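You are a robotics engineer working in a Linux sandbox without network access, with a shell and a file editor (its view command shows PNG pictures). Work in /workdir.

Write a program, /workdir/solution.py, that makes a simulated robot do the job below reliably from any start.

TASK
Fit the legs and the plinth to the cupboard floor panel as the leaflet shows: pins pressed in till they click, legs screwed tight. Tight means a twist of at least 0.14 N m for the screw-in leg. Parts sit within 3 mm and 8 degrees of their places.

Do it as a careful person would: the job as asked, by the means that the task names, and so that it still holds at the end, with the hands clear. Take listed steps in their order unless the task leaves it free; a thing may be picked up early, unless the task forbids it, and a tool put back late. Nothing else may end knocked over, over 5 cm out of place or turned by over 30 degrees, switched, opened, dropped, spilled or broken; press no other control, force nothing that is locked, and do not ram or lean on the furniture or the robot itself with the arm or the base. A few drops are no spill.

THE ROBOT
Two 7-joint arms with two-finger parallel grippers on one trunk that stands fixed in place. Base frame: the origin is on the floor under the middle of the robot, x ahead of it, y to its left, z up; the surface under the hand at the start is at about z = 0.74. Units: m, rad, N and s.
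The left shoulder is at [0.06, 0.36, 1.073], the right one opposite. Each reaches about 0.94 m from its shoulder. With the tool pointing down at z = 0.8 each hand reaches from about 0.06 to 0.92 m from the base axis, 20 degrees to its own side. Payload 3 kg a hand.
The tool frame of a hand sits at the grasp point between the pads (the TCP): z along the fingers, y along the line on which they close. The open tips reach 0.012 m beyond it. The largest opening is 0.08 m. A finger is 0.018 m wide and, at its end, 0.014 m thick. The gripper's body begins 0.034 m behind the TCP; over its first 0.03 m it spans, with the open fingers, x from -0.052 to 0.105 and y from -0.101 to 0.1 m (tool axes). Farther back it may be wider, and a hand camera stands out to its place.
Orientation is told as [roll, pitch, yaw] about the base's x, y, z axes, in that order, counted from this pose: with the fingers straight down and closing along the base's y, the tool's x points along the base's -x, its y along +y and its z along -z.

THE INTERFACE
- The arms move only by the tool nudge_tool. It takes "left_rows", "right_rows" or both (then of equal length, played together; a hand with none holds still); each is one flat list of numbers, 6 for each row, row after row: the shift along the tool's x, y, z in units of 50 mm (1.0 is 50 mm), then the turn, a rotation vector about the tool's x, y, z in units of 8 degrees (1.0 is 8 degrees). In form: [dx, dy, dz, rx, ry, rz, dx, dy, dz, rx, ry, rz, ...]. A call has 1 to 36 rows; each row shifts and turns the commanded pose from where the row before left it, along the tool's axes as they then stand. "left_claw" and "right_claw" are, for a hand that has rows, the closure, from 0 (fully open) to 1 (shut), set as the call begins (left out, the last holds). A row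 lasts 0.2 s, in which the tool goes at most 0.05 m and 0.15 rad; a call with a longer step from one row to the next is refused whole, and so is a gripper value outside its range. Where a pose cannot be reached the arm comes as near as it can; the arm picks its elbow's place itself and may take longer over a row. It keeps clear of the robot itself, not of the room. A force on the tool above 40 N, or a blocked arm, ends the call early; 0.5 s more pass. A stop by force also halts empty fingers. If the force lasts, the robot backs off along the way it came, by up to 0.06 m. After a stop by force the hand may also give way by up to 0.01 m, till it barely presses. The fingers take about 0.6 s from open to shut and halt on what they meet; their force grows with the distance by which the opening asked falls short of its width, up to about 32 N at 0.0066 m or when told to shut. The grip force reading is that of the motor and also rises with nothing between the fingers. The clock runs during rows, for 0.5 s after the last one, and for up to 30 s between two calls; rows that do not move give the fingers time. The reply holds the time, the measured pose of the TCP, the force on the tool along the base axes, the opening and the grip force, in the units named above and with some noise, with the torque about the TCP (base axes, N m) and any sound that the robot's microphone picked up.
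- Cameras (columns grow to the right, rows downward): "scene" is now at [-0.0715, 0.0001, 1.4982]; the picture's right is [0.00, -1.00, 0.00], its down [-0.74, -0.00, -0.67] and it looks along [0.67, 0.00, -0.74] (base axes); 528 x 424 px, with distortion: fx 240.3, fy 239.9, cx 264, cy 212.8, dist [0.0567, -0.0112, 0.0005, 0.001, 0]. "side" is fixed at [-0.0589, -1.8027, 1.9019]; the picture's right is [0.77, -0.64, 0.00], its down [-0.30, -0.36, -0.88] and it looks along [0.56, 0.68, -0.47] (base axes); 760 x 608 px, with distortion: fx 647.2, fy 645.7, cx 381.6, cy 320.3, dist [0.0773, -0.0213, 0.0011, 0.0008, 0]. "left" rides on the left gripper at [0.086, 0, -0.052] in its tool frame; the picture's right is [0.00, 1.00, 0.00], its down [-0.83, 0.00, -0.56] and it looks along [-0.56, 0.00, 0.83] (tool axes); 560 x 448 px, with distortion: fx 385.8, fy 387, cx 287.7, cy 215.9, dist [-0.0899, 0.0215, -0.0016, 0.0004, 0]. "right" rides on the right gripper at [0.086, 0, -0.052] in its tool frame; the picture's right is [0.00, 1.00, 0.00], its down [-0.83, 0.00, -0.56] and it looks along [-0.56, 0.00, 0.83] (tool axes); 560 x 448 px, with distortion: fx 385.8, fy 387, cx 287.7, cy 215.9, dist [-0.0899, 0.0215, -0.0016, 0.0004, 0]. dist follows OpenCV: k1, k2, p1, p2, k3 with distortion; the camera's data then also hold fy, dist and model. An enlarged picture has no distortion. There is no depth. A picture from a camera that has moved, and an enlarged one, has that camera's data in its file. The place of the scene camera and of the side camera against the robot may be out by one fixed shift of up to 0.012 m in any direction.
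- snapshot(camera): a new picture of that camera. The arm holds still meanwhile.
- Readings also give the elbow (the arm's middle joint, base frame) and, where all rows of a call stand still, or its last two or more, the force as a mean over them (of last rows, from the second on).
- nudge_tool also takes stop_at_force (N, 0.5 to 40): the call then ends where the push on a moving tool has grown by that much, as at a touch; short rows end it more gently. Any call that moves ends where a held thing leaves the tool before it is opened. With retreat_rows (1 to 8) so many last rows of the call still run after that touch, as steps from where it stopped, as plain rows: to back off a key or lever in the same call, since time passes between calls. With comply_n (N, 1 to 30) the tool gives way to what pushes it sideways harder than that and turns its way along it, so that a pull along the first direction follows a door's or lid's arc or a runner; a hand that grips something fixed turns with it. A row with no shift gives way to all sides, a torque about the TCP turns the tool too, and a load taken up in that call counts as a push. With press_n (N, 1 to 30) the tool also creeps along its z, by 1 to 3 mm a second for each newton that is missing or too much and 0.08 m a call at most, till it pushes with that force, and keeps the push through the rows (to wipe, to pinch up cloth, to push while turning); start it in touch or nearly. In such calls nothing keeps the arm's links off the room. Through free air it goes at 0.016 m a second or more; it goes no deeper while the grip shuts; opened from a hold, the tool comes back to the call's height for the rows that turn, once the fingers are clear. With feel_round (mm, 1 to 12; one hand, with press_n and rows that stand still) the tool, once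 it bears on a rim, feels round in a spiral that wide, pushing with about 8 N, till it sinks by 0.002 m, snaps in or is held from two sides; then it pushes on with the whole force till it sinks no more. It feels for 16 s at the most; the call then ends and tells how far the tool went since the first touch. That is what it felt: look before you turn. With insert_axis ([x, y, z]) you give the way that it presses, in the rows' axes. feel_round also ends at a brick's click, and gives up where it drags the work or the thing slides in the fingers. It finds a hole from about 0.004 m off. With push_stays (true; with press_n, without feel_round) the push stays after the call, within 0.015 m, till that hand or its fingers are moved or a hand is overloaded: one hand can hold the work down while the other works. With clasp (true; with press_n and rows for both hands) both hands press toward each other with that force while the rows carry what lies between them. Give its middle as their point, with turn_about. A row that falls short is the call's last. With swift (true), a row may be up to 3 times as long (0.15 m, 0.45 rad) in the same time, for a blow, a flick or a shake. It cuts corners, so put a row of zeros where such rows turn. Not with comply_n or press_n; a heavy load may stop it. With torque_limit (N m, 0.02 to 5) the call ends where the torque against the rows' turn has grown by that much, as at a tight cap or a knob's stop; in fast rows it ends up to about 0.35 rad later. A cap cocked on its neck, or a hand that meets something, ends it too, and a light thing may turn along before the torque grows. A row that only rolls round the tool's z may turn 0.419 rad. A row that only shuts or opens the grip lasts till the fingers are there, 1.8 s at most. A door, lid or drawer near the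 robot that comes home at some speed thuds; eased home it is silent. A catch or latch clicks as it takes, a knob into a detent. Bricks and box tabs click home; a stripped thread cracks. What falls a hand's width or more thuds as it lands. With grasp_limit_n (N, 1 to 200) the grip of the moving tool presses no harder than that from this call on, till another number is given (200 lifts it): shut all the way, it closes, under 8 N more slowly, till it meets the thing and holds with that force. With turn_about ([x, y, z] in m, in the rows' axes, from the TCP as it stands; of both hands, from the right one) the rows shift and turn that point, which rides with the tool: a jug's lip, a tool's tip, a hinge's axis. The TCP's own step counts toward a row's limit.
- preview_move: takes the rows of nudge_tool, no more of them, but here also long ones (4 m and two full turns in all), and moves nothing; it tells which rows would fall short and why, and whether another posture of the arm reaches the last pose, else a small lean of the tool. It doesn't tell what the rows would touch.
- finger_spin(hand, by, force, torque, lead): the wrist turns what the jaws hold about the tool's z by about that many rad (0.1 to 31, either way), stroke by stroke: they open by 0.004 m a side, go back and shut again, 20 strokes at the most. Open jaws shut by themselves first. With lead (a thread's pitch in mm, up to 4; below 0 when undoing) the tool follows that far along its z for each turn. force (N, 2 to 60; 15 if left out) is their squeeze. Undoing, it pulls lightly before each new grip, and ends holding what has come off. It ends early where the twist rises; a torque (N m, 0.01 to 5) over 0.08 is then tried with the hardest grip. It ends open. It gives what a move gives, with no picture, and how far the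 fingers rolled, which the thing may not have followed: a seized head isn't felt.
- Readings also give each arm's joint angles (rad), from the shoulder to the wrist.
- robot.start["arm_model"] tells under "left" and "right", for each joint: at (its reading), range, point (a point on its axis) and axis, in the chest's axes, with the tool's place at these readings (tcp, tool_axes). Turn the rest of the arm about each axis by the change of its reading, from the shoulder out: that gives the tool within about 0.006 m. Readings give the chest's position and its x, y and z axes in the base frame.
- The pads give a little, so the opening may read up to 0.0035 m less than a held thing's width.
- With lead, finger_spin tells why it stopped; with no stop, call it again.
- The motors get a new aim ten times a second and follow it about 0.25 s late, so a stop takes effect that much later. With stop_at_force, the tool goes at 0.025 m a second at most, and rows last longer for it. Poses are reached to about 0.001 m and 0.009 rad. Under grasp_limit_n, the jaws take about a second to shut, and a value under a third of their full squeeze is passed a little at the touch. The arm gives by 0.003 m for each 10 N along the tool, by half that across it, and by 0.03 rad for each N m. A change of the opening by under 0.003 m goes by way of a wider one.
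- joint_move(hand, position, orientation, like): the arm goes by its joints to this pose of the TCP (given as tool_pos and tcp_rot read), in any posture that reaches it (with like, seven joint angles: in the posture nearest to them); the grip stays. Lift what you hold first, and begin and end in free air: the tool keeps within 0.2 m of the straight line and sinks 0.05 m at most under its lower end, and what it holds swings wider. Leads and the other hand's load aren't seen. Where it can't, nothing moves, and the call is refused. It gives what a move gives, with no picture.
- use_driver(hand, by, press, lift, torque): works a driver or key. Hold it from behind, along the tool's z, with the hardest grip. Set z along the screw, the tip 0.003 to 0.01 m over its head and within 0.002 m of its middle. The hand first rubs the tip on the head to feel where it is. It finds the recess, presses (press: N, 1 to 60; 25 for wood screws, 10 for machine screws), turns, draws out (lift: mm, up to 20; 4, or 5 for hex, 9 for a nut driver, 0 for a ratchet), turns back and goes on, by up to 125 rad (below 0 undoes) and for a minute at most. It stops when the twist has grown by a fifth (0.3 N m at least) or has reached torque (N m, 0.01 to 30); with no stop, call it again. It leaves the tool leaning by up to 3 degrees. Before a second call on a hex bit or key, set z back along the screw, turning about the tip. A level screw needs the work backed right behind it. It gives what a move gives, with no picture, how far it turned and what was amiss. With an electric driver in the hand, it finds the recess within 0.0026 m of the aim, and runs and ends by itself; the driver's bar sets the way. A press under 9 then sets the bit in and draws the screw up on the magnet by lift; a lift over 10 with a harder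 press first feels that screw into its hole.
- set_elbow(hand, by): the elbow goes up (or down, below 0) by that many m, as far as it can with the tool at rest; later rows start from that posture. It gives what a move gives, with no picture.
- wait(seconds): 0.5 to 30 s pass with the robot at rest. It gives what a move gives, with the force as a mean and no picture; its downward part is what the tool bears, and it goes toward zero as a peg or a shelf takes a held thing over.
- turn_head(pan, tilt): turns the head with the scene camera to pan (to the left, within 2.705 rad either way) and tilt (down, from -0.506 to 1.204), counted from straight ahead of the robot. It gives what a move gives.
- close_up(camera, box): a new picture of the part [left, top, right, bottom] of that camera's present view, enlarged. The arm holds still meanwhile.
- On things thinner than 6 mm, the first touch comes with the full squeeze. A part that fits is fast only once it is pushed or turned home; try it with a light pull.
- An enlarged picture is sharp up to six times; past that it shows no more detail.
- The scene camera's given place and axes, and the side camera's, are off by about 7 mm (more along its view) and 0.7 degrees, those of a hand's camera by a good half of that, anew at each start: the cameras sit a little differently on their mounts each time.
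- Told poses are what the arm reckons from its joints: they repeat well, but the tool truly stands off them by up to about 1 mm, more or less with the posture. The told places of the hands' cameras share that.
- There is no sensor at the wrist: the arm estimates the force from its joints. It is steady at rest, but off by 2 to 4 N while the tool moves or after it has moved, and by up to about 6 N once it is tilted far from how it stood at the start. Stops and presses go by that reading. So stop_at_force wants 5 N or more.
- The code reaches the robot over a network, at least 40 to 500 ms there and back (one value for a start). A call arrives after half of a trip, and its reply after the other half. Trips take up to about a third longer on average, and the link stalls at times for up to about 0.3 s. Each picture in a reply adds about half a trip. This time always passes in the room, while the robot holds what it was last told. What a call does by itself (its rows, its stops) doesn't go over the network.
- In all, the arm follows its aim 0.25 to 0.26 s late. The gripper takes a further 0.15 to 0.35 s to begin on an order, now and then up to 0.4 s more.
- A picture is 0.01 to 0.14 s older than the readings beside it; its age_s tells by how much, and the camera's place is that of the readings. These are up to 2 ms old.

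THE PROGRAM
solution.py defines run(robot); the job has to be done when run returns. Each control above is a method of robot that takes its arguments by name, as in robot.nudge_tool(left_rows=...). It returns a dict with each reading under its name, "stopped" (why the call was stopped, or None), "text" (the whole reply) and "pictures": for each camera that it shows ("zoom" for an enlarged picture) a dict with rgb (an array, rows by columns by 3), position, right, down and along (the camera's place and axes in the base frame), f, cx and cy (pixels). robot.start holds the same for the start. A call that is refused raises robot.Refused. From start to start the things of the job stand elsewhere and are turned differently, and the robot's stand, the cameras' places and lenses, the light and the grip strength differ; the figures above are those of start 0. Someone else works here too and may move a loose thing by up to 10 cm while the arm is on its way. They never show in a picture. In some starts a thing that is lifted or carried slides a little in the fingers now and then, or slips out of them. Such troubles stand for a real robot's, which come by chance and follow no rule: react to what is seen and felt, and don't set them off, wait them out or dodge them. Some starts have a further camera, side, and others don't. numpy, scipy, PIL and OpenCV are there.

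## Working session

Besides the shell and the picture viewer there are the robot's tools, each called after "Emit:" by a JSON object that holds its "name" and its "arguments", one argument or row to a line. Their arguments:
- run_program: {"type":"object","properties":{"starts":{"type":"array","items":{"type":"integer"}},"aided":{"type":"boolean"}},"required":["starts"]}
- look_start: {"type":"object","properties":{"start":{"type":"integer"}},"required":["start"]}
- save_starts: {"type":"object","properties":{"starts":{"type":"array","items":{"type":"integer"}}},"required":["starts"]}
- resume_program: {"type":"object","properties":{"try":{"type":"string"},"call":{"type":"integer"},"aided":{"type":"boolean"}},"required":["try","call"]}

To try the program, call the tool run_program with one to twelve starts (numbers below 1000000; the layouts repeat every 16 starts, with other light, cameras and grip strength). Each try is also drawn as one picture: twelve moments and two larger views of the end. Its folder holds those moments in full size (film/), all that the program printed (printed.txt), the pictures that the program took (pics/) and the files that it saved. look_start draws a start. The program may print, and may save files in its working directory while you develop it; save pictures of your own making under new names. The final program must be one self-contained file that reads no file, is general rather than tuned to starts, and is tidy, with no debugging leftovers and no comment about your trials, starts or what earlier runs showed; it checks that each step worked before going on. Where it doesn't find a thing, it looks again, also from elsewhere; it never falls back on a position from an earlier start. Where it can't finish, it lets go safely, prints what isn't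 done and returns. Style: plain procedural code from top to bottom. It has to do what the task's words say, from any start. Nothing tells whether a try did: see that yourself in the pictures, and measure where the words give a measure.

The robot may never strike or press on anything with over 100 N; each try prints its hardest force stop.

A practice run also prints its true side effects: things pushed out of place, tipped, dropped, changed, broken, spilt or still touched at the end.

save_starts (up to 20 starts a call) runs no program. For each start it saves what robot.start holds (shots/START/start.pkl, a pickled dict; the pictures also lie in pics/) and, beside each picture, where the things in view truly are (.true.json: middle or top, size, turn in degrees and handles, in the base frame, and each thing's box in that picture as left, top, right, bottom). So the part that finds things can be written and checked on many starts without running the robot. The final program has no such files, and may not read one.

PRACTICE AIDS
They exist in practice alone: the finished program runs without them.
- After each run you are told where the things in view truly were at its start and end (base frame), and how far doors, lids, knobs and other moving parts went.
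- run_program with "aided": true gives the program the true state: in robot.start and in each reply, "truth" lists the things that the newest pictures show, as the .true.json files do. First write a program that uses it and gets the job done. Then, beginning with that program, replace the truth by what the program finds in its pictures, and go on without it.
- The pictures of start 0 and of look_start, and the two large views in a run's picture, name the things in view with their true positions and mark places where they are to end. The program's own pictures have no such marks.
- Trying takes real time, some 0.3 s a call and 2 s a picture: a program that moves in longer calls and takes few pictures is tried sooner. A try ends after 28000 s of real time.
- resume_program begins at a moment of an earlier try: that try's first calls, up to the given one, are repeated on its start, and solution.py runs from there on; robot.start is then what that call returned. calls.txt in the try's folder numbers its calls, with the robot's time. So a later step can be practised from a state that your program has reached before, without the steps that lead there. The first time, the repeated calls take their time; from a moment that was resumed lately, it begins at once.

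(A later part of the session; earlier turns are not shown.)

Emit:
{"name": "run_program", "arguments": {
  "starts": [2,3,4,5,6,7,8,9]
}}

```text
start 2: the program ran to its end; ended at 2072 s after 801 calls; force stops 0; side effects: none; picture: runs/032_start2/film.png
truly, at the start (base frame, m): leg socket middle [0.475, 0.336, 0.767], turned -86.0 degrees; leg socket middle [0.437, 0.131, 0.767], turned -76.0 degrees; leg socket middle [0.583, 0.334, 0.767], turned -93.0 degrees; leg socket middle [0.582, 0.249, 0.767], turned -84.0 degrees; grey ring clip middle [0.767, 0.367, 0.747], turned 165.0 degrees; grey ring clip middle [0.766, 0.27, 0.747], turned -73.0 degrees; short oak plinth middle [0.747, 0.03, 0.789], turned -90.0 degrees; orange locking pin middle [0.77, -0.276, 0.754], turned 70.0 degrees; orange locking pin middle [0.396, -0.377, 0.754], turned 61.0 degrees; orange locking pin middle [0.702, 0.031, 0.754], turned -176.0 degrees; screw-in leg middle [0.46, -0.188, 0.789], turned -90.0 degrees; screw-in leg middle [0.46, -0.275, 0.789], turned -90.0 degrees; screw-in leg middle [0.442, -0.053, 0.784], turned 83.0 degrees; screw-in leg middle [0.634, -0.299, 0.784], turned 167.0 degrees; oil bottle middle [0.62, -0.403, 0.753], turned -86.0 degrees; peg carton middle [0.54, -0.4, 0.753], turned -95.0 degrees
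truly, at the end (base frame, m): leg socket middle [0.644, -0.075, 0.769], turned 89.0 degrees; leg socket middle [0.539, -0.075, 0.769], turned -90.0 degrees; leg socket middle [0.643, 0.135, 0.769], turned 91.0 degrees; leg socket middle [0.54, 0.135, 0.769], turned -90.0 degrees; grey ring clip middle [0.519, 0.134, 0.77], turned -90.0 degrees; grey ring clip middle [0.519, -0.074, 0.77], turned -92.0 degrees; short oak plinth middle [0.551, 0.27, 0.805], turned -180.0 degrees; orange locking pin middle [0.616, -0.075, 0.761], turned 99.0 degrees; orange locking pin middle [0.567, -0.075, 0.761], turned 40.0 degrees; orange locking pin middle [0.567, 0.135, 0.761], turned -3.0 degrees; screw-in leg middle [0.578, -0.115, 0.777], turned 126.0 degrees; screw-in leg middle [0.53, -0.075, 0.814], turned 66.0 degrees; screw-in leg middle [0.653, 0.135, 0.814], turned 89.0 degrees; screw-in leg middle [0.898, -0.244, 0.764], turned 126.0 degrees; repair wax middle [0.46, -0.4, 0.751], turned -82.0 degrees; peg carton middle [0.54, -0.4, 0.753], turned -95.0 degrees
Setback: a socket has slipped out of the left hand
Setback: a pin has slipped out of the left hand
Setback: a clip has slipped out of the left hand
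Setback: a leg has slipped out of the right hand
Setback: a leg has slipped out of the right hand
Setback: a leg has slipped out of the right hand
Setback: a leg isn't where it was
Setback: something has been moved
Setback: a leg lay where no hand could take it
Setback: a leg lay where no hand could take it
Not done: 2 x leg
Not done: 1 x plinth

start 3: the program ran to its end; ended at 1795 s after 742 calls; force stops 0; side effects: none; picture: runs/032_start3/film.png
truly, at the start (base frame, m): leg socket middle [0.525, 0.286, 0.767], turned -86.0 degrees; leg socket middle [0.525, 0.197, 0.767], turned -95.0 degrees; leg socket middle [0.633, 0.284, 0.767], turned -93.0 degrees; leg socket middle [0.632, 0.199, 0.767], turned -84.0 degrees; grey ring clip middle [0.761, 0.229, 0.747], turned 131.0 degrees; grey ring clip middle [0.864, 0.205, 0.747], turned 180.0 degrees; short oak plinth middle [0.797, -0.02, 0.789], turned -90.0 degrees; orange locking pin middle [0.516, -0.32, 0.759], turned -9.0 degrees; orange locking pin middle [0.733, -0.196, 0.754], turned 71.0 degrees; orange locking pin middle [0.47, -0.101, 0.754], turned 24.0 degrees; screw-in leg middle [0.487, -0.159, 0.784], turned -171.0 degrees; screw-in leg middle [0.469, -0.038, 0.784], turned -107.0 degrees; screw-in leg middle [0.48, 0.065, 0.784], turned 50.0 degrees; screw-in leg middle [0.746, -0.341, 0.784], turned 99.0 degrees; repair wax middle [0.51, -0.45, 0.751], turned -82.0 degrees; peg carton middle [0.59, -0.45, 0.753], turned -95.0 degrees
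truly, at the end (base frame, m): leg socket middle [0.693, -0.125, 0.769], turned 89.0 degrees; leg socket middle [0.589, -0.125, 0.769], turned -89.0 degrees; leg socket middle [0.693, 0.085, 0.769], turned 91.0 degrees; leg socket middle [0.589, 0.085, 0.769], turned -89.0 degrees; grey ring clip middle [0.568, -0.125, 0.77], turned 91.0 degrees; grey ring clip middle [0.568, 0.084, 0.77], turned -90.0 degrees; short oak plinth middle [0.53, -0.019, 0.807], turned -90.0 degrees; orange locking pin middle [0.666, -0.125, 0.761], turned -64.0 degrees; orange locking pin middle [0.617, -0.125, 0.761], turned 171.0 degrees; orange locking pin middle [0.666, 0.085, 0.761], turned 60.0 degrees; screw-in leg middle [0.58, -0.126, 0.814], turned -23.0 degrees; screw-in leg middle [0.703, 0.085, 0.814], turned -4.0 degrees; screw-in leg middle [0.58, 0.084, 0.814], turned 57.0 degrees; screw-in leg middle [0.703, -0.125, 0.814], turned -17.0 degrees; repair wax middle [0.51, -0.45, 0.751], turned -82.0 degrees; peg carton middle [0.59, -0.45, 0.753], turned -95.0 degrees
Setback: a socket has slipped out of the left hand
Setback: a pin has slipped out of the right hand
Setback: a clip has slipped out of the left hand
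Setback: a clip has slipped out of the left hand
Setback: the left hand got no hold of a clip
Setback: the left hand got no hold of a clip
Setback: a leg has slipped out of the left hand

start 4: the program ran to its end; ended at 2273 s after 934 calls; force stops 0; side effects: none; picture: runs/032_start4/film.png
truly, at the start (base frame, m): leg socket middle [0.404, 0.201, 0.763], turned -162.0 degrees; leg socket middle [0.531, 0.108, 0.769], turned -47.0 degrees; leg socket middle [0.664, 0.158, 0.764], turned 65.0 degrees; leg socket middle [0.43, -0.048, 0.764], turned -142.0 degrees; grey ring clip middle [0.791, 0.16, 0.747], turned 57.0 degrees; grey ring clip middle [0.803, 0.28, 0.747], turned 104.0 degrees; short oak plinth middle [0.747, -0.07, 0.789], turned -90.0 degrees; orange locking pin middle [0.439, -0.435, 0.754], turned 107.0 degrees; orange locking pin middle [0.695, -0.244, 0.747], turned 175.0 degrees; orange locking pin middle [0.402, -0.265, 0.754], turned -9.0 degrees; screw-in leg middle [0.432, -0.181, 0.784], turned -56.0 degrees; screw-in leg middle [0.46, -0.375, 0.789], turned -90.0 degrees; screw-in leg middle [0.55, -0.288, 0.789], turned -90.0 degrees; screw-in leg middle [0.605, -0.37, 0.784], turned -51.0 degrees; repair wax middle [0.46, -0.5, 0.751], turned -82.0 degrees; peg carton middle [0.54, -0.5, 0.753], turned -95.0 degrees
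truly, at the end (base frame, m): leg socket middle [0.644, 0.035, 0.769], turned 90.0 degrees; leg socket middle [0.54, 0.035, 0.769], turned -90.0 degrees; leg socket middle [0.54, -0.175, 0.769], turned -90.0 degrees; leg socket middle [0.644, -0.175, 0.769], turned 90.0 degrees; grey ring clip middle [0.518, 0.035, 0.77], turned -90.0 degrees; grey ring clip middle [0.519, -0.174, 0.77], turned -90.0 degrees; short oak plinth middle [0.481, -0.071, 0.807], turned -90.0 degrees; orange locking pin middle [0.567, 0.035, 0.761], turned 35.0 degrees; orange locking pin middle [0.567, -0.175, 0.761], turned 31.0 degrees; orange locking pin middle [0.616, -0.175, 0.761], turned 47.0 degrees; screw-in leg middle [0.653, 0.035, 0.814], turned -26.0 degrees; screw-in leg middle [0.53, 0.035, 0.814], turned -14.0 degrees; screw-in leg middle [0.653, -0.175, 0.814], turned 165.0 degrees; screw-in leg middle [0.53, -0.175, 0.814], turned -169.0 degrees; repair wax middle [0.46, -0.5, 0.751], turned -82.0 degrees; peg carton middle [0.54, -0.5, 0.753], turned -95.0 degrees
Setback: a socket has slipped out of the left hand
Setback: a socket has slipped out of the left hand
Setback: a socket has slipped out of the right hand
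Setback: a socket has slipped out of the left hand
Setback: a socket has slipped out of the right hand
Setback: a pin has slipped out of the right hand
Setback: a pin has slipped out of the left hand
Setback: a pin has slipped out of the left hand
Setback: a pin has slipped out of the right hand

start 5: the program ran to its end; ended at 1594 s after 615 calls; force stops 0; side effects: none; picture: runs/032_start5/film.png
truly, at the start (base frame, m): leg socket middle [0.454, 0.366, 0.761], turned -8.0 degrees; leg socket middle [0.525, 0.247, 0.767], turned -95.0 degrees; leg socket middle [0.48, 0.144, 0.762], turned 49.0 degrees; leg socket middle [0.481, 0.04, 0.765], turned -47.0 degrees; grey ring clip middle [0.811, 0.36, 0.747], turned -80.0 degrees; grey ring clip middle [0.736, 0.256, 0.747], turned 17.0 degrees; short oak plinth middle [0.86, 0.051, 0.789], turned 100.0 degrees; orange locking pin middle [0.746, -0.272, 0.754], turned -120.0 degrees; orange locking pin middle [0.771, -0.075, 0.754], turned 132.0 degrees; orange locking pin middle [0.654, -0.162, 0.754], turned -146.0 degrees; orange locking pin middle [0.835, -0.175, 0.747], turned -81.0 degrees; screw-in leg middle [0.57, -0.123, 0.781], turned -151.0 degrees; screw-in leg middle [0.51, -0.275, 0.789], turned -90.0 degrees; screw-in leg middle [0.477, -0.079, 0.784], turned -97.0 degrees; screw-in leg middle [0.656, -0.286, 0.784], turned 52.0 degrees; peg carton middle [0.59, -0.4, 0.753], turned -95.0 degrees
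truly, at the end (base frame, m): leg socket middle [0.589, 0.135, 0.769], turned -90.0 degrees; leg socket middle [0.693, 0.135, 0.769], turned 91.0 degrees; leg socket middle [0.59, -0.075, 0.769], turned -91.0 degrees; leg socket middle [0.693, -0.075, 0.769], turned 91.0 degrees; grey ring clip middle [0.569, -0.075, 0.77], turned -89.0 degrees; grey ring clip middle [0.568, 0.135, 0.77], turned -90.0 degrees; short oak plinth middle [0.514, 0.029, 0.807], turned 90.0 degrees; orange locking pin middle [0.617, -0.075, 0.761], turned -142.0 degrees; orange locking pin middle [0.666, -0.075, 0.761], turned 149.0 degrees; orange locking pin middle [0.666, 0.135, 0.762], turned -168.0 degrees; screw-in leg middle [0.703, 0.135, 0.814], turned 91.0 degrees; screw-in leg middle [0.703, -0.075, 0.814], turned 156.0 degrees; screw-in leg middle [0.58, 0.135, 0.814], turned -96.0 degrees; screw-in leg middle [0.58, -0.075, 0.814], turned -58.0 degrees; repair wax middle [0.51, -0.4, 0.751], turned -82.0 degrees; peg carton middle [0.59, -0.4, 0.753], turned -95.0 degrees
Setback: a clip has slipped out of the left hand
Setback: a clip has slipped out of the left hand
Setback: a clip has slipped out of the left hand

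start 6: the program ran to its end; ended at 3228 s after 1176 calls; force stops 0; side effects: none; picture: runs/032_start6/film.png
truly, at the start (base frame, m): leg socket middle [0.474, 0.436, 0.767], turned -86.0 degrees; leg socket middle [0.43, 0.258, 0.761], turned 156.0 degrees; leg socket middle [0.58, 0.492, 0.762], turned -10.0 degrees; leg socket middle [0.638, 0.301, 0.769], turned 36.0 degrees; grey ring clip middle [0.698, 0.452, 0.747], turned -76.0 degrees; grey ring clip middle [0.784, 0.363, 0.747], turned -158.0 degrees; short oak plinth middle [0.747, 0.13, 0.789], turned -90.0 degrees; orange locking pin middle [0.611, -0.082, 0.754], turned -133.0 degrees; orange locking pin middle [0.744, -0.052, 0.754], turned 24.0 degrees; orange locking pin middle [0.816, 0.046, 0.754], turned 48.0 degrees; screw-in leg middle [0.545, -0.016, 0.776], turned 29.0 degrees; screw-in leg middle [0.609, -0.21, 0.784], turned 83.0 degrees; screw-in leg middle [0.736, -0.205, 0.784], turned 14.0 degrees; screw-in leg middle [0.417, 0.051, 0.784], turned 157.0 degrees; oil bottle middle [0.621, -0.303, 0.753], turned -86.0 degrees; touch-up pen middle [0.695, -0.303, 0.748], turned -97.0 degrees
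truly, at the end (base frame, m): leg socket middle [0.528, 0.244, 0.769], turned 10.0 degrees; leg socket middle [0.643, 0.025, 0.769], turned 90.0 degrees; leg socket middle [0.54, 0.025, 0.769], turned -91.0 degrees; leg socket middle [0.644, 0.235, 0.769], turned 89.0 degrees; grey ring clip middle [0.519, 0.025, 0.77], turned -90.0 degrees; grey ring clip middle [0.533, 0.224, 0.77], turned 14.0 degrees; short oak plinth middle [0.551, 0.41, 0.805], turned 0.0 degrees; orange locking pin middle [0.616, 0.025, 0.762], turned -102.0 degrees; orange locking pin middle [0.567, 0.025, 0.761], turned 155.0 degrees; orange locking pin middle [0.53, 0.299, 0.754], turned -42.0 degrees; screw-in leg middle [0.653, 0.235, 0.814], turned 119.0 degrees; screw-in leg middle [0.53, 0.025, 0.814], turned -153.0 degrees; screw-in leg middle [0.53, 0.235, 0.822], turned 19.0 degrees; screw-in leg middle [0.653, 0.025, 0.814], turned -1.0 degrees; spares box right front ear middle [0.484, -0.451, 0.741], turned to -0.0 degrees (shut 90.0, open 0.0); repair wax middle [0.46, -0.3, 0.751], turned -82.0 degrees
truly, parts that move: spares box right front ear turns from 90 (shut) to 0 (open) degrees: -0 at the start, -0 to -0 on the way, -0 at the end
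Setback: a socket has slipped out of the right hand
Setback: a leg has slipped out of the right hand
Setback: a leg has slipped out of the left hand
Setback: a leg isn't where it was
Setback: a leg has slipped out of the left hand
Setback: a leg has slipped out of the right hand
Setback: a leg has slipped out of the right hand
Setback: a leg has slipped out of the right hand
Setback: a leg has slipped out of the right hand
Setback: a leg has slipped out of the right hand
Setback: a leg has slipped out of the right hand
Setback: a leg has slipped out of the left hand
Not done: a leg is in its socket but didn't come tight
Setback: something has been moved
Not done: 1 x plinth

start 7: the program ran to its end; ended at 1551 s after 763 calls; force stops 6, the hardest at 51 N; side effects: none; picture: runs/032_start7/film.png
truly, at the start (base frame, m): leg socket middle [0.646, 0.079, 0.769], turned 129.0 degrees; leg socket middle [0.424, 0.089, 0.761], turned 88.0 degrees; leg socket middle [0.578, 0.36, 0.761], turned 10.0 degrees; leg socket middle [0.582, 0.199, 0.767], turned -84.0 degrees; grey ring clip middle [0.696, 0.219, 0.747], turned -55.0 degrees; grey ring clip middle [0.803, 0.228, 0.747], turned -68.0 degrees; short oak plinth middle [0.747, -0.02, 0.789], turned -90.0 degrees; orange locking pin middle [0.815, -0.072, 0.754], turned 157.0 degrees; orange locking pin middle [0.589, -0.378, 0.754], turned -8.0 degrees; orange locking pin middle [0.478, -0.381, 0.754], turned 37.0 degrees; orange locking pin middle [0.644, -0.372, 0.754], turned 165.0 degrees; screw-in leg middle [0.46, -0.238, 0.789], turned -90.0 degrees; screw-in leg middle [0.46, -0.325, 0.789], turned -90.0 degrees; screw-in leg middle [0.55, -0.238, 0.789], turned -90.0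 degrees; screw-in leg middle [0.395, -0.133, 0.784], turned 153.0 degrees; peg carton middle [0.54, -0.45, 0.753], turned -95.0 degrees
truly, at the end (base frame, m): leg socket middle [0.644, 0.085, 0.769], turned 90.0 degrees; leg socket middle [0.644, -0.125, 0.77], turned 90.0 degrees; leg socket middle [0.54, -0.125, 0.769], turned -90.0 degrees; leg socket middle [0.54, 0.085, 0.769], turned -90.0 degrees; grey ring clip middle [0.519, 0.085, 0.77], turned -90.0 degrees; grey ring clip middle [0.67, 0.145, 0.756], turned -135.0 degrees; short oak plinth middle [0.793, -0.079, 0.789], turned -90.0 degrees; orange locking pin middle [0.567, -0.125, 0.761], turned -143.0 degrees; orange locking pin middle [0.616, -0.125, 0.761], turned 64.0 degrees; orange locking pin middle [0.616, 0.085, 0.764], turned 153.0 degrees; screw-in leg middle [0.46, -0.238, 0.789], turned -90.0 degrees; screw-in leg middle [0.633, -0.34, 0.784], turned -89.0 degrees; screw-in leg middle [0.55, -0.238, 0.789], turned -90.0 degrees; screw-in leg middle [0.395, -0.133, 0.784], turned 153.0 degrees; repair wax middle [0.46, -0.45, 0.751], turned -82.0 degrees; peg carton middle [0.54, -0.45, 0.753], turned -95.0 degrees
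Setback: a socket has slipped out of the left hand
Setback: a socket has slipped out of the left hand
Setback: a socket has slipped out of the left hand
Setback: a socket has slipped out of the right hand
Setback: a pin has slipped out of the right hand
Setback: a pin has slipped out of the right hand
Setback: a clip has slipped out of the left hand
Setback: a pin lay where no hand could take it
Setback: a pin has slipped out of the left hand
Setback: a pin has slipped out of the left hand
Setback: a clip has slipped out of the left hand
Setback: a clip doesn't go into its place
Setback: the left hand was stopped on its way: stopped in row 2 (left hand): the force on the tool passed its limit at 51 N (the readings are from after the stop); the commanded pose is now the measured one
Setback: the left hand was stopped on its way: stopped in row 9 (left hand): the force on the tool passed its limit at 40 N (the readings are from after the stop); the commanded pose is now the measured one
Setback: the left hand was stopped on its way: stopped in row 8 (left hand): the force on the tool passed its limit at 40 N (the readings are from after the stop); the commanded pose is now the measured one
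Setback: the left hand was stopped on its way: stopped in row 8 (left hand): the force on the tool passed its limit at 40 N (the readings are from after the stop); the commanded pose is now the measured one
Setback: the left hand was stopped on its way: stopped in row 8 (left hand): the force on the tool passed its limit at 40 N (the readings are from after the stop); the commanded pose is now the measured one
Not done: 1 x clip
Not done: 4 x leg
Not done: 1 x plinth

start 8: the program ran to its end; ended at 959 s after 421 calls; force stops 0; side effects: none; picture: runs/032_start8/film.png
truly, at the start (base frame, m): leg socket middle [0.376, -0.042, 0.762], turned -10.0 degrees; leg socket middle [0.387, 0.097, 0.768], turned 64.0 degrees; leg socket middle [0.533, 0.234, 0.767], turned -93.0 degrees; leg socket middle [0.622, 0.117, 0.761], turned -77.0 degrees; grey ring clip middle [0.638, 0.235, 0.747], turned 21.0 degrees; grey ring clip middle [0.749, 0.219, 0.747], turned 176.0 degrees; short oak plinth middle [0.697, -0.07, 0.789], turned -90.0 degrees; orange locking pin middle [0.376, -0.154, 0.754], turned -81.0 degrees; orange locking pin middle [0.726, -0.291, 0.754], turned -32.0 degrees; orange locking pin middle [0.58, -0.23, 0.754], turned 170.0 degrees; orange locking pin middle [0.696, -0.438, 0.754], turned -65.0 degrees; screw-in leg middle [0.41, -0.288, 0.789], turned -90.0 degrees; screw-in leg middle [0.41, -0.375, 0.789], turned -90.0 degrees; screw-in leg middle [0.5, -0.288, 0.789], turned -90.0 degrees; screw-in leg middle [0.5, -0.375, 0.789], turned -90.0 degrees; oil bottle middle [0.57, -0.503, 0.753], turned -86.0 degrees
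truly, at the end (base frame, m): leg socket middle [0.489, -0.175, 0.769], turned -89.0 degrees; leg socket middle [0.593, -0.175, 0.769], turned 90.0 degrees; leg socket middle [0.49, 0.035, 0.769], turned -92.0 degrees; leg socket middle [0.594, 0.035, 0.769], turned 90.0 degrees; grey ring clip middle [0.469, 0.037, 0.77], turned -96.0 degrees; grey ring clip middle [0.483, -0.125, 0.778], turned -154.0 degrees; short oak plinth middle [0.697, -0.07, 0.789], turned -90.0 degrees; orange locking pin middle [0.566, 0.035, 0.761], turned -11.0 degrees; orange locking pin middle [0.517, -0.175, 0.761], turned -141.0 degrees; orange locking pin middle [0.566, -0.175, 0.761], turned 146.0 degrees; screw-in leg middle [0.41, -0.288, 0.789], turned -90.0 degrees; screw-in leg middle [0.41, -0.375, 0.789], turned -90.0 degrees; screw-in leg middle [0.5, -0.288, 0.789], turned -90.0 degrees; screw-in leg middle [0.5, -0.375, 0.789], turned -90.0 degrees; repair wax middle [0.41, -0.5, 0.751], turned -82.0 degrees; peg carton middle [0.49, -0.5, 0.753], turned -95.0 degrees
Setback: something has been moved
Setback: a clip has slipped out of the left hand
Setback: a clip has slipped out of the left hand
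Setback: a clip has slipped out of the left hand
Setback: a clip isn't where it was
Setback: a clip isn't where it was
Setback: a clip isn't where it was
Not done: 1 x clip
Not done: 4 x leg
Not done: 1 x plinth

start 9: the program ran to its end; ended at 2445 s after 968 calls; force stops 0; side effects: unit leg1 on the floor; picture: runs/032_start9/film.png
truly, at the start (base frame, m): leg socket middle [0.525, 0.436, 0.767], turned -86.0 degrees; leg socket middle [0.525, 0.347, 0.767], turned -95.0 degrees; leg socket middle [0.633, 0.434, 0.767], turned -93.0 degrees; leg socket middle [0.755, 0.445, 0.762], turned 81.0 degrees; grey ring clip middle [0.761, 0.359, 0.747], turned 61.0 degrees; grey ring clip middle [0.862, 0.262, 0.747], turned 16.0 degrees; short oak plinth middle [0.797, 0.13, 0.789], turned -90.0 degrees; orange locking pin middle [0.463, 0.081, 0.754], turned -118.0 degrees; orange locking pin middle [0.68, -0.055, 0.754], turned -7.0 degrees; orange locking pin middle [0.808, -0.086, 0.754], turned 73.0 degrees; orange locking pin middle [0.445, -0.136, 0.754], turned 33.0 degrees; screw-in leg middle [0.51, -0.088, 0.789], turned -90.0 degrees; screw-in leg middle [0.755, -0.205, 0.784], turned 106.0 degrees; screw-in leg middle [0.551, -0.02, 0.776], turned 48.0 degrees; screw-in leg middle [0.491, -0.017, 0.784], turned -3.0 degrees; repair wax middle [0.51, -0.3, 0.751], turned -82.0 degrees
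truly, at the end (base frame, m): leg socket middle [0.59, 0.025, 0.769], turned -90.0 degrees; leg socket middle [0.694, 0.025, 0.769], turned 90.0 degrees; leg socket middle [0.589, 0.235, 0.769], turned -90.0 degrees; leg socket middle [0.693, 0.235, 0.769], turned 90.0 degrees; grey ring clip middle [0.568, 0.235, 0.77], turned -90.0 degrees; grey ring clip middle [0.569, 0.024, 0.77], turned -85.0 degrees; short oak plinth middle [0.839, 0.25, 0.789], turned -90.0 degrees; orange locking pin middle [0.617, 0.235, 0.762], turned -22.0 degrees; orange locking pin middle [0.617, 0.025, 0.761], turned -45.0 degrees; orange locking pin middle [0.666, 0.025, 0.761], turned -147.0 degrees; screw-in leg middle [0.471, -0.418, 0.021], turned -141.0 degrees; screw-in leg middle [0.703, 0.025, 0.814], turned -12.0 degrees; screw-in leg middle [0.703, 0.234, 0.814], turned 166.0 degrees; screw-in leg middle [0.58, 0.235, 0.814], turned -171.0 degrees; repair wax middle [0.51, -0.3, 0.751], turned -82.0 degrees; spares box right front ear middle [0.534, -0.451, 0.741], turned to -0.0 degrees (shut 90.0, open 0.0)
truly, parts that move: spares box right front ear turns from 90 (shut) to 0 (open) degrees: -0 at the start, -0 to -0 on the way, -0 at the end
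Setback: a socket has slipped out of the left hand
Setback: a socket has slipped out of the left hand
Setback: a pin has slipped out of the left hand
Setback: something has been moved
Setback: a leg has slipped out of the right hand
Setback: a leg has slipped out of the right hand
Setback: a leg has slipped out of the left hand
Setback: a leg has slipped out of the left hand
Setback: a leg isn't where it was
Setback: a leg has slipped out of the left hand
Setback: a leg lay where no hand could take it
Not done: 1 x leg
Not done: 1 x plinth
```

```bash
cd /workdir; ls; wc -l src/*.py; cat build.sh; cat dev/chaos; cat dev/lg.sh; cat dev/ov.sh; ls runs | tail -30
```

```text
build.sh
dev
pics
runs
shots
solution.py
src
start0
v
    87 src/a_head.py
   137 src/b_shape.py
   146 src/c_arm.py
   103 src/d_edge.py
   100 src/e_parts.py
    74 src/f_view.py
   266 src/g_find.py
    65 src/h_room.py
   189 src/i_move.py
   116 src/j_survey.py
   427 src/k_plan.py
   440 src/l_hand.py
  2150 total
#!/bin/sh
cd /workdir; if [ "$1" = final ]; then cat src/*.py > solution.py; else cat src/*.py dev/trace.py > solution.py; fi; python -m pyflakes solution.py 2>/dev/null; python -c "import ast;ast.parse(open('solution.py').read())"; wc -l solution.py
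dict(n=9,socket=0.22,pin=0.22,clip=0.4,leg=0.3,plinth=0)
#!/bin/sh
# lg.sh run from to : log lines between two call numbers
awk -v a=$2 -v b=$3 '/^    #/{n=substr($1,2)+0} /^STATE/{n=$2+1} n>=a&&n<=b' /workdir/runs/$1/log.txt | sed -e 's/stops so far: [0-9]*, the hardest at [0-9]* N//; s/the [a-z]* tool went since the first touch/went/; s/nudge_ //; s/stop_at_force/saf/; s/stopped in row \([0-9]*\) ([a-z]* hand): the force on the tool changed.*/STOP row \1/; s/^    #/#/; s/  */ /g' | cut -c1-${4:-200}
#!/bin/sh
# ov.sh run : short overview, only what is out of the ordinary
for d in /workdir/runs/$1*; do echo "== $(basename $d)"; python - $d/log.txt <<'P'
import sys,re
out=[];call=0
for l in open(sys.argv[1]):
    l=l.rstrip()
    m=re.match(r'    #(\d+)',l)
    if m:
        call=m.group(1)
        if re.search('crack|no longer|leant|out of reach|passed its limit',l): out.append('[%s %s]'%(call,l.split('|')[-1][-60:]))
        continue
    if l.startswith('ROUTE none'): out.append('NOROUTE')
    elif l.startswith('ROUTE slide'): out.append('%s:SLIDE'%call)
    elif l.startswith('CHAOS'): out.append('DROP')
    elif l.startswith('ROUTE'): out.append('%s:%s%s%s'%(call,l.split()[1][:3],'H'*('HAND' in l),'P'*('PARK' in l)))
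    elif l.startswith('INSERT None'): out.append('miss')
    elif l.startswith('SETBACK') and 'slipped' in l: pass
    elif l.startswith('SETBACK'): out.append('<%s %s>'%(call,l[8:70]))
    elif l.startswith('STOCK') and 'False' in l: out.append('STOCK-False')
    elif l.startswith(('END','CRASH')): out.append(l)
    elif l.startswith('SEATED False'): out.append(l)
print(' '.join(out))
P
done
028_start52
028_start53
028_start54
028_start55
028_start57
028_start58
028_start60
028_start61
029_start56
029_start59
029_start62
029_start63
029_start64
029_start65
029_start66
029_start67
029_start68
029_start69
029_start70
029_start71
030_start64
031_start64
032_start2
032_start3
032_start4
032_start5
032_start6
032_start7
032_start8
032_start9
```

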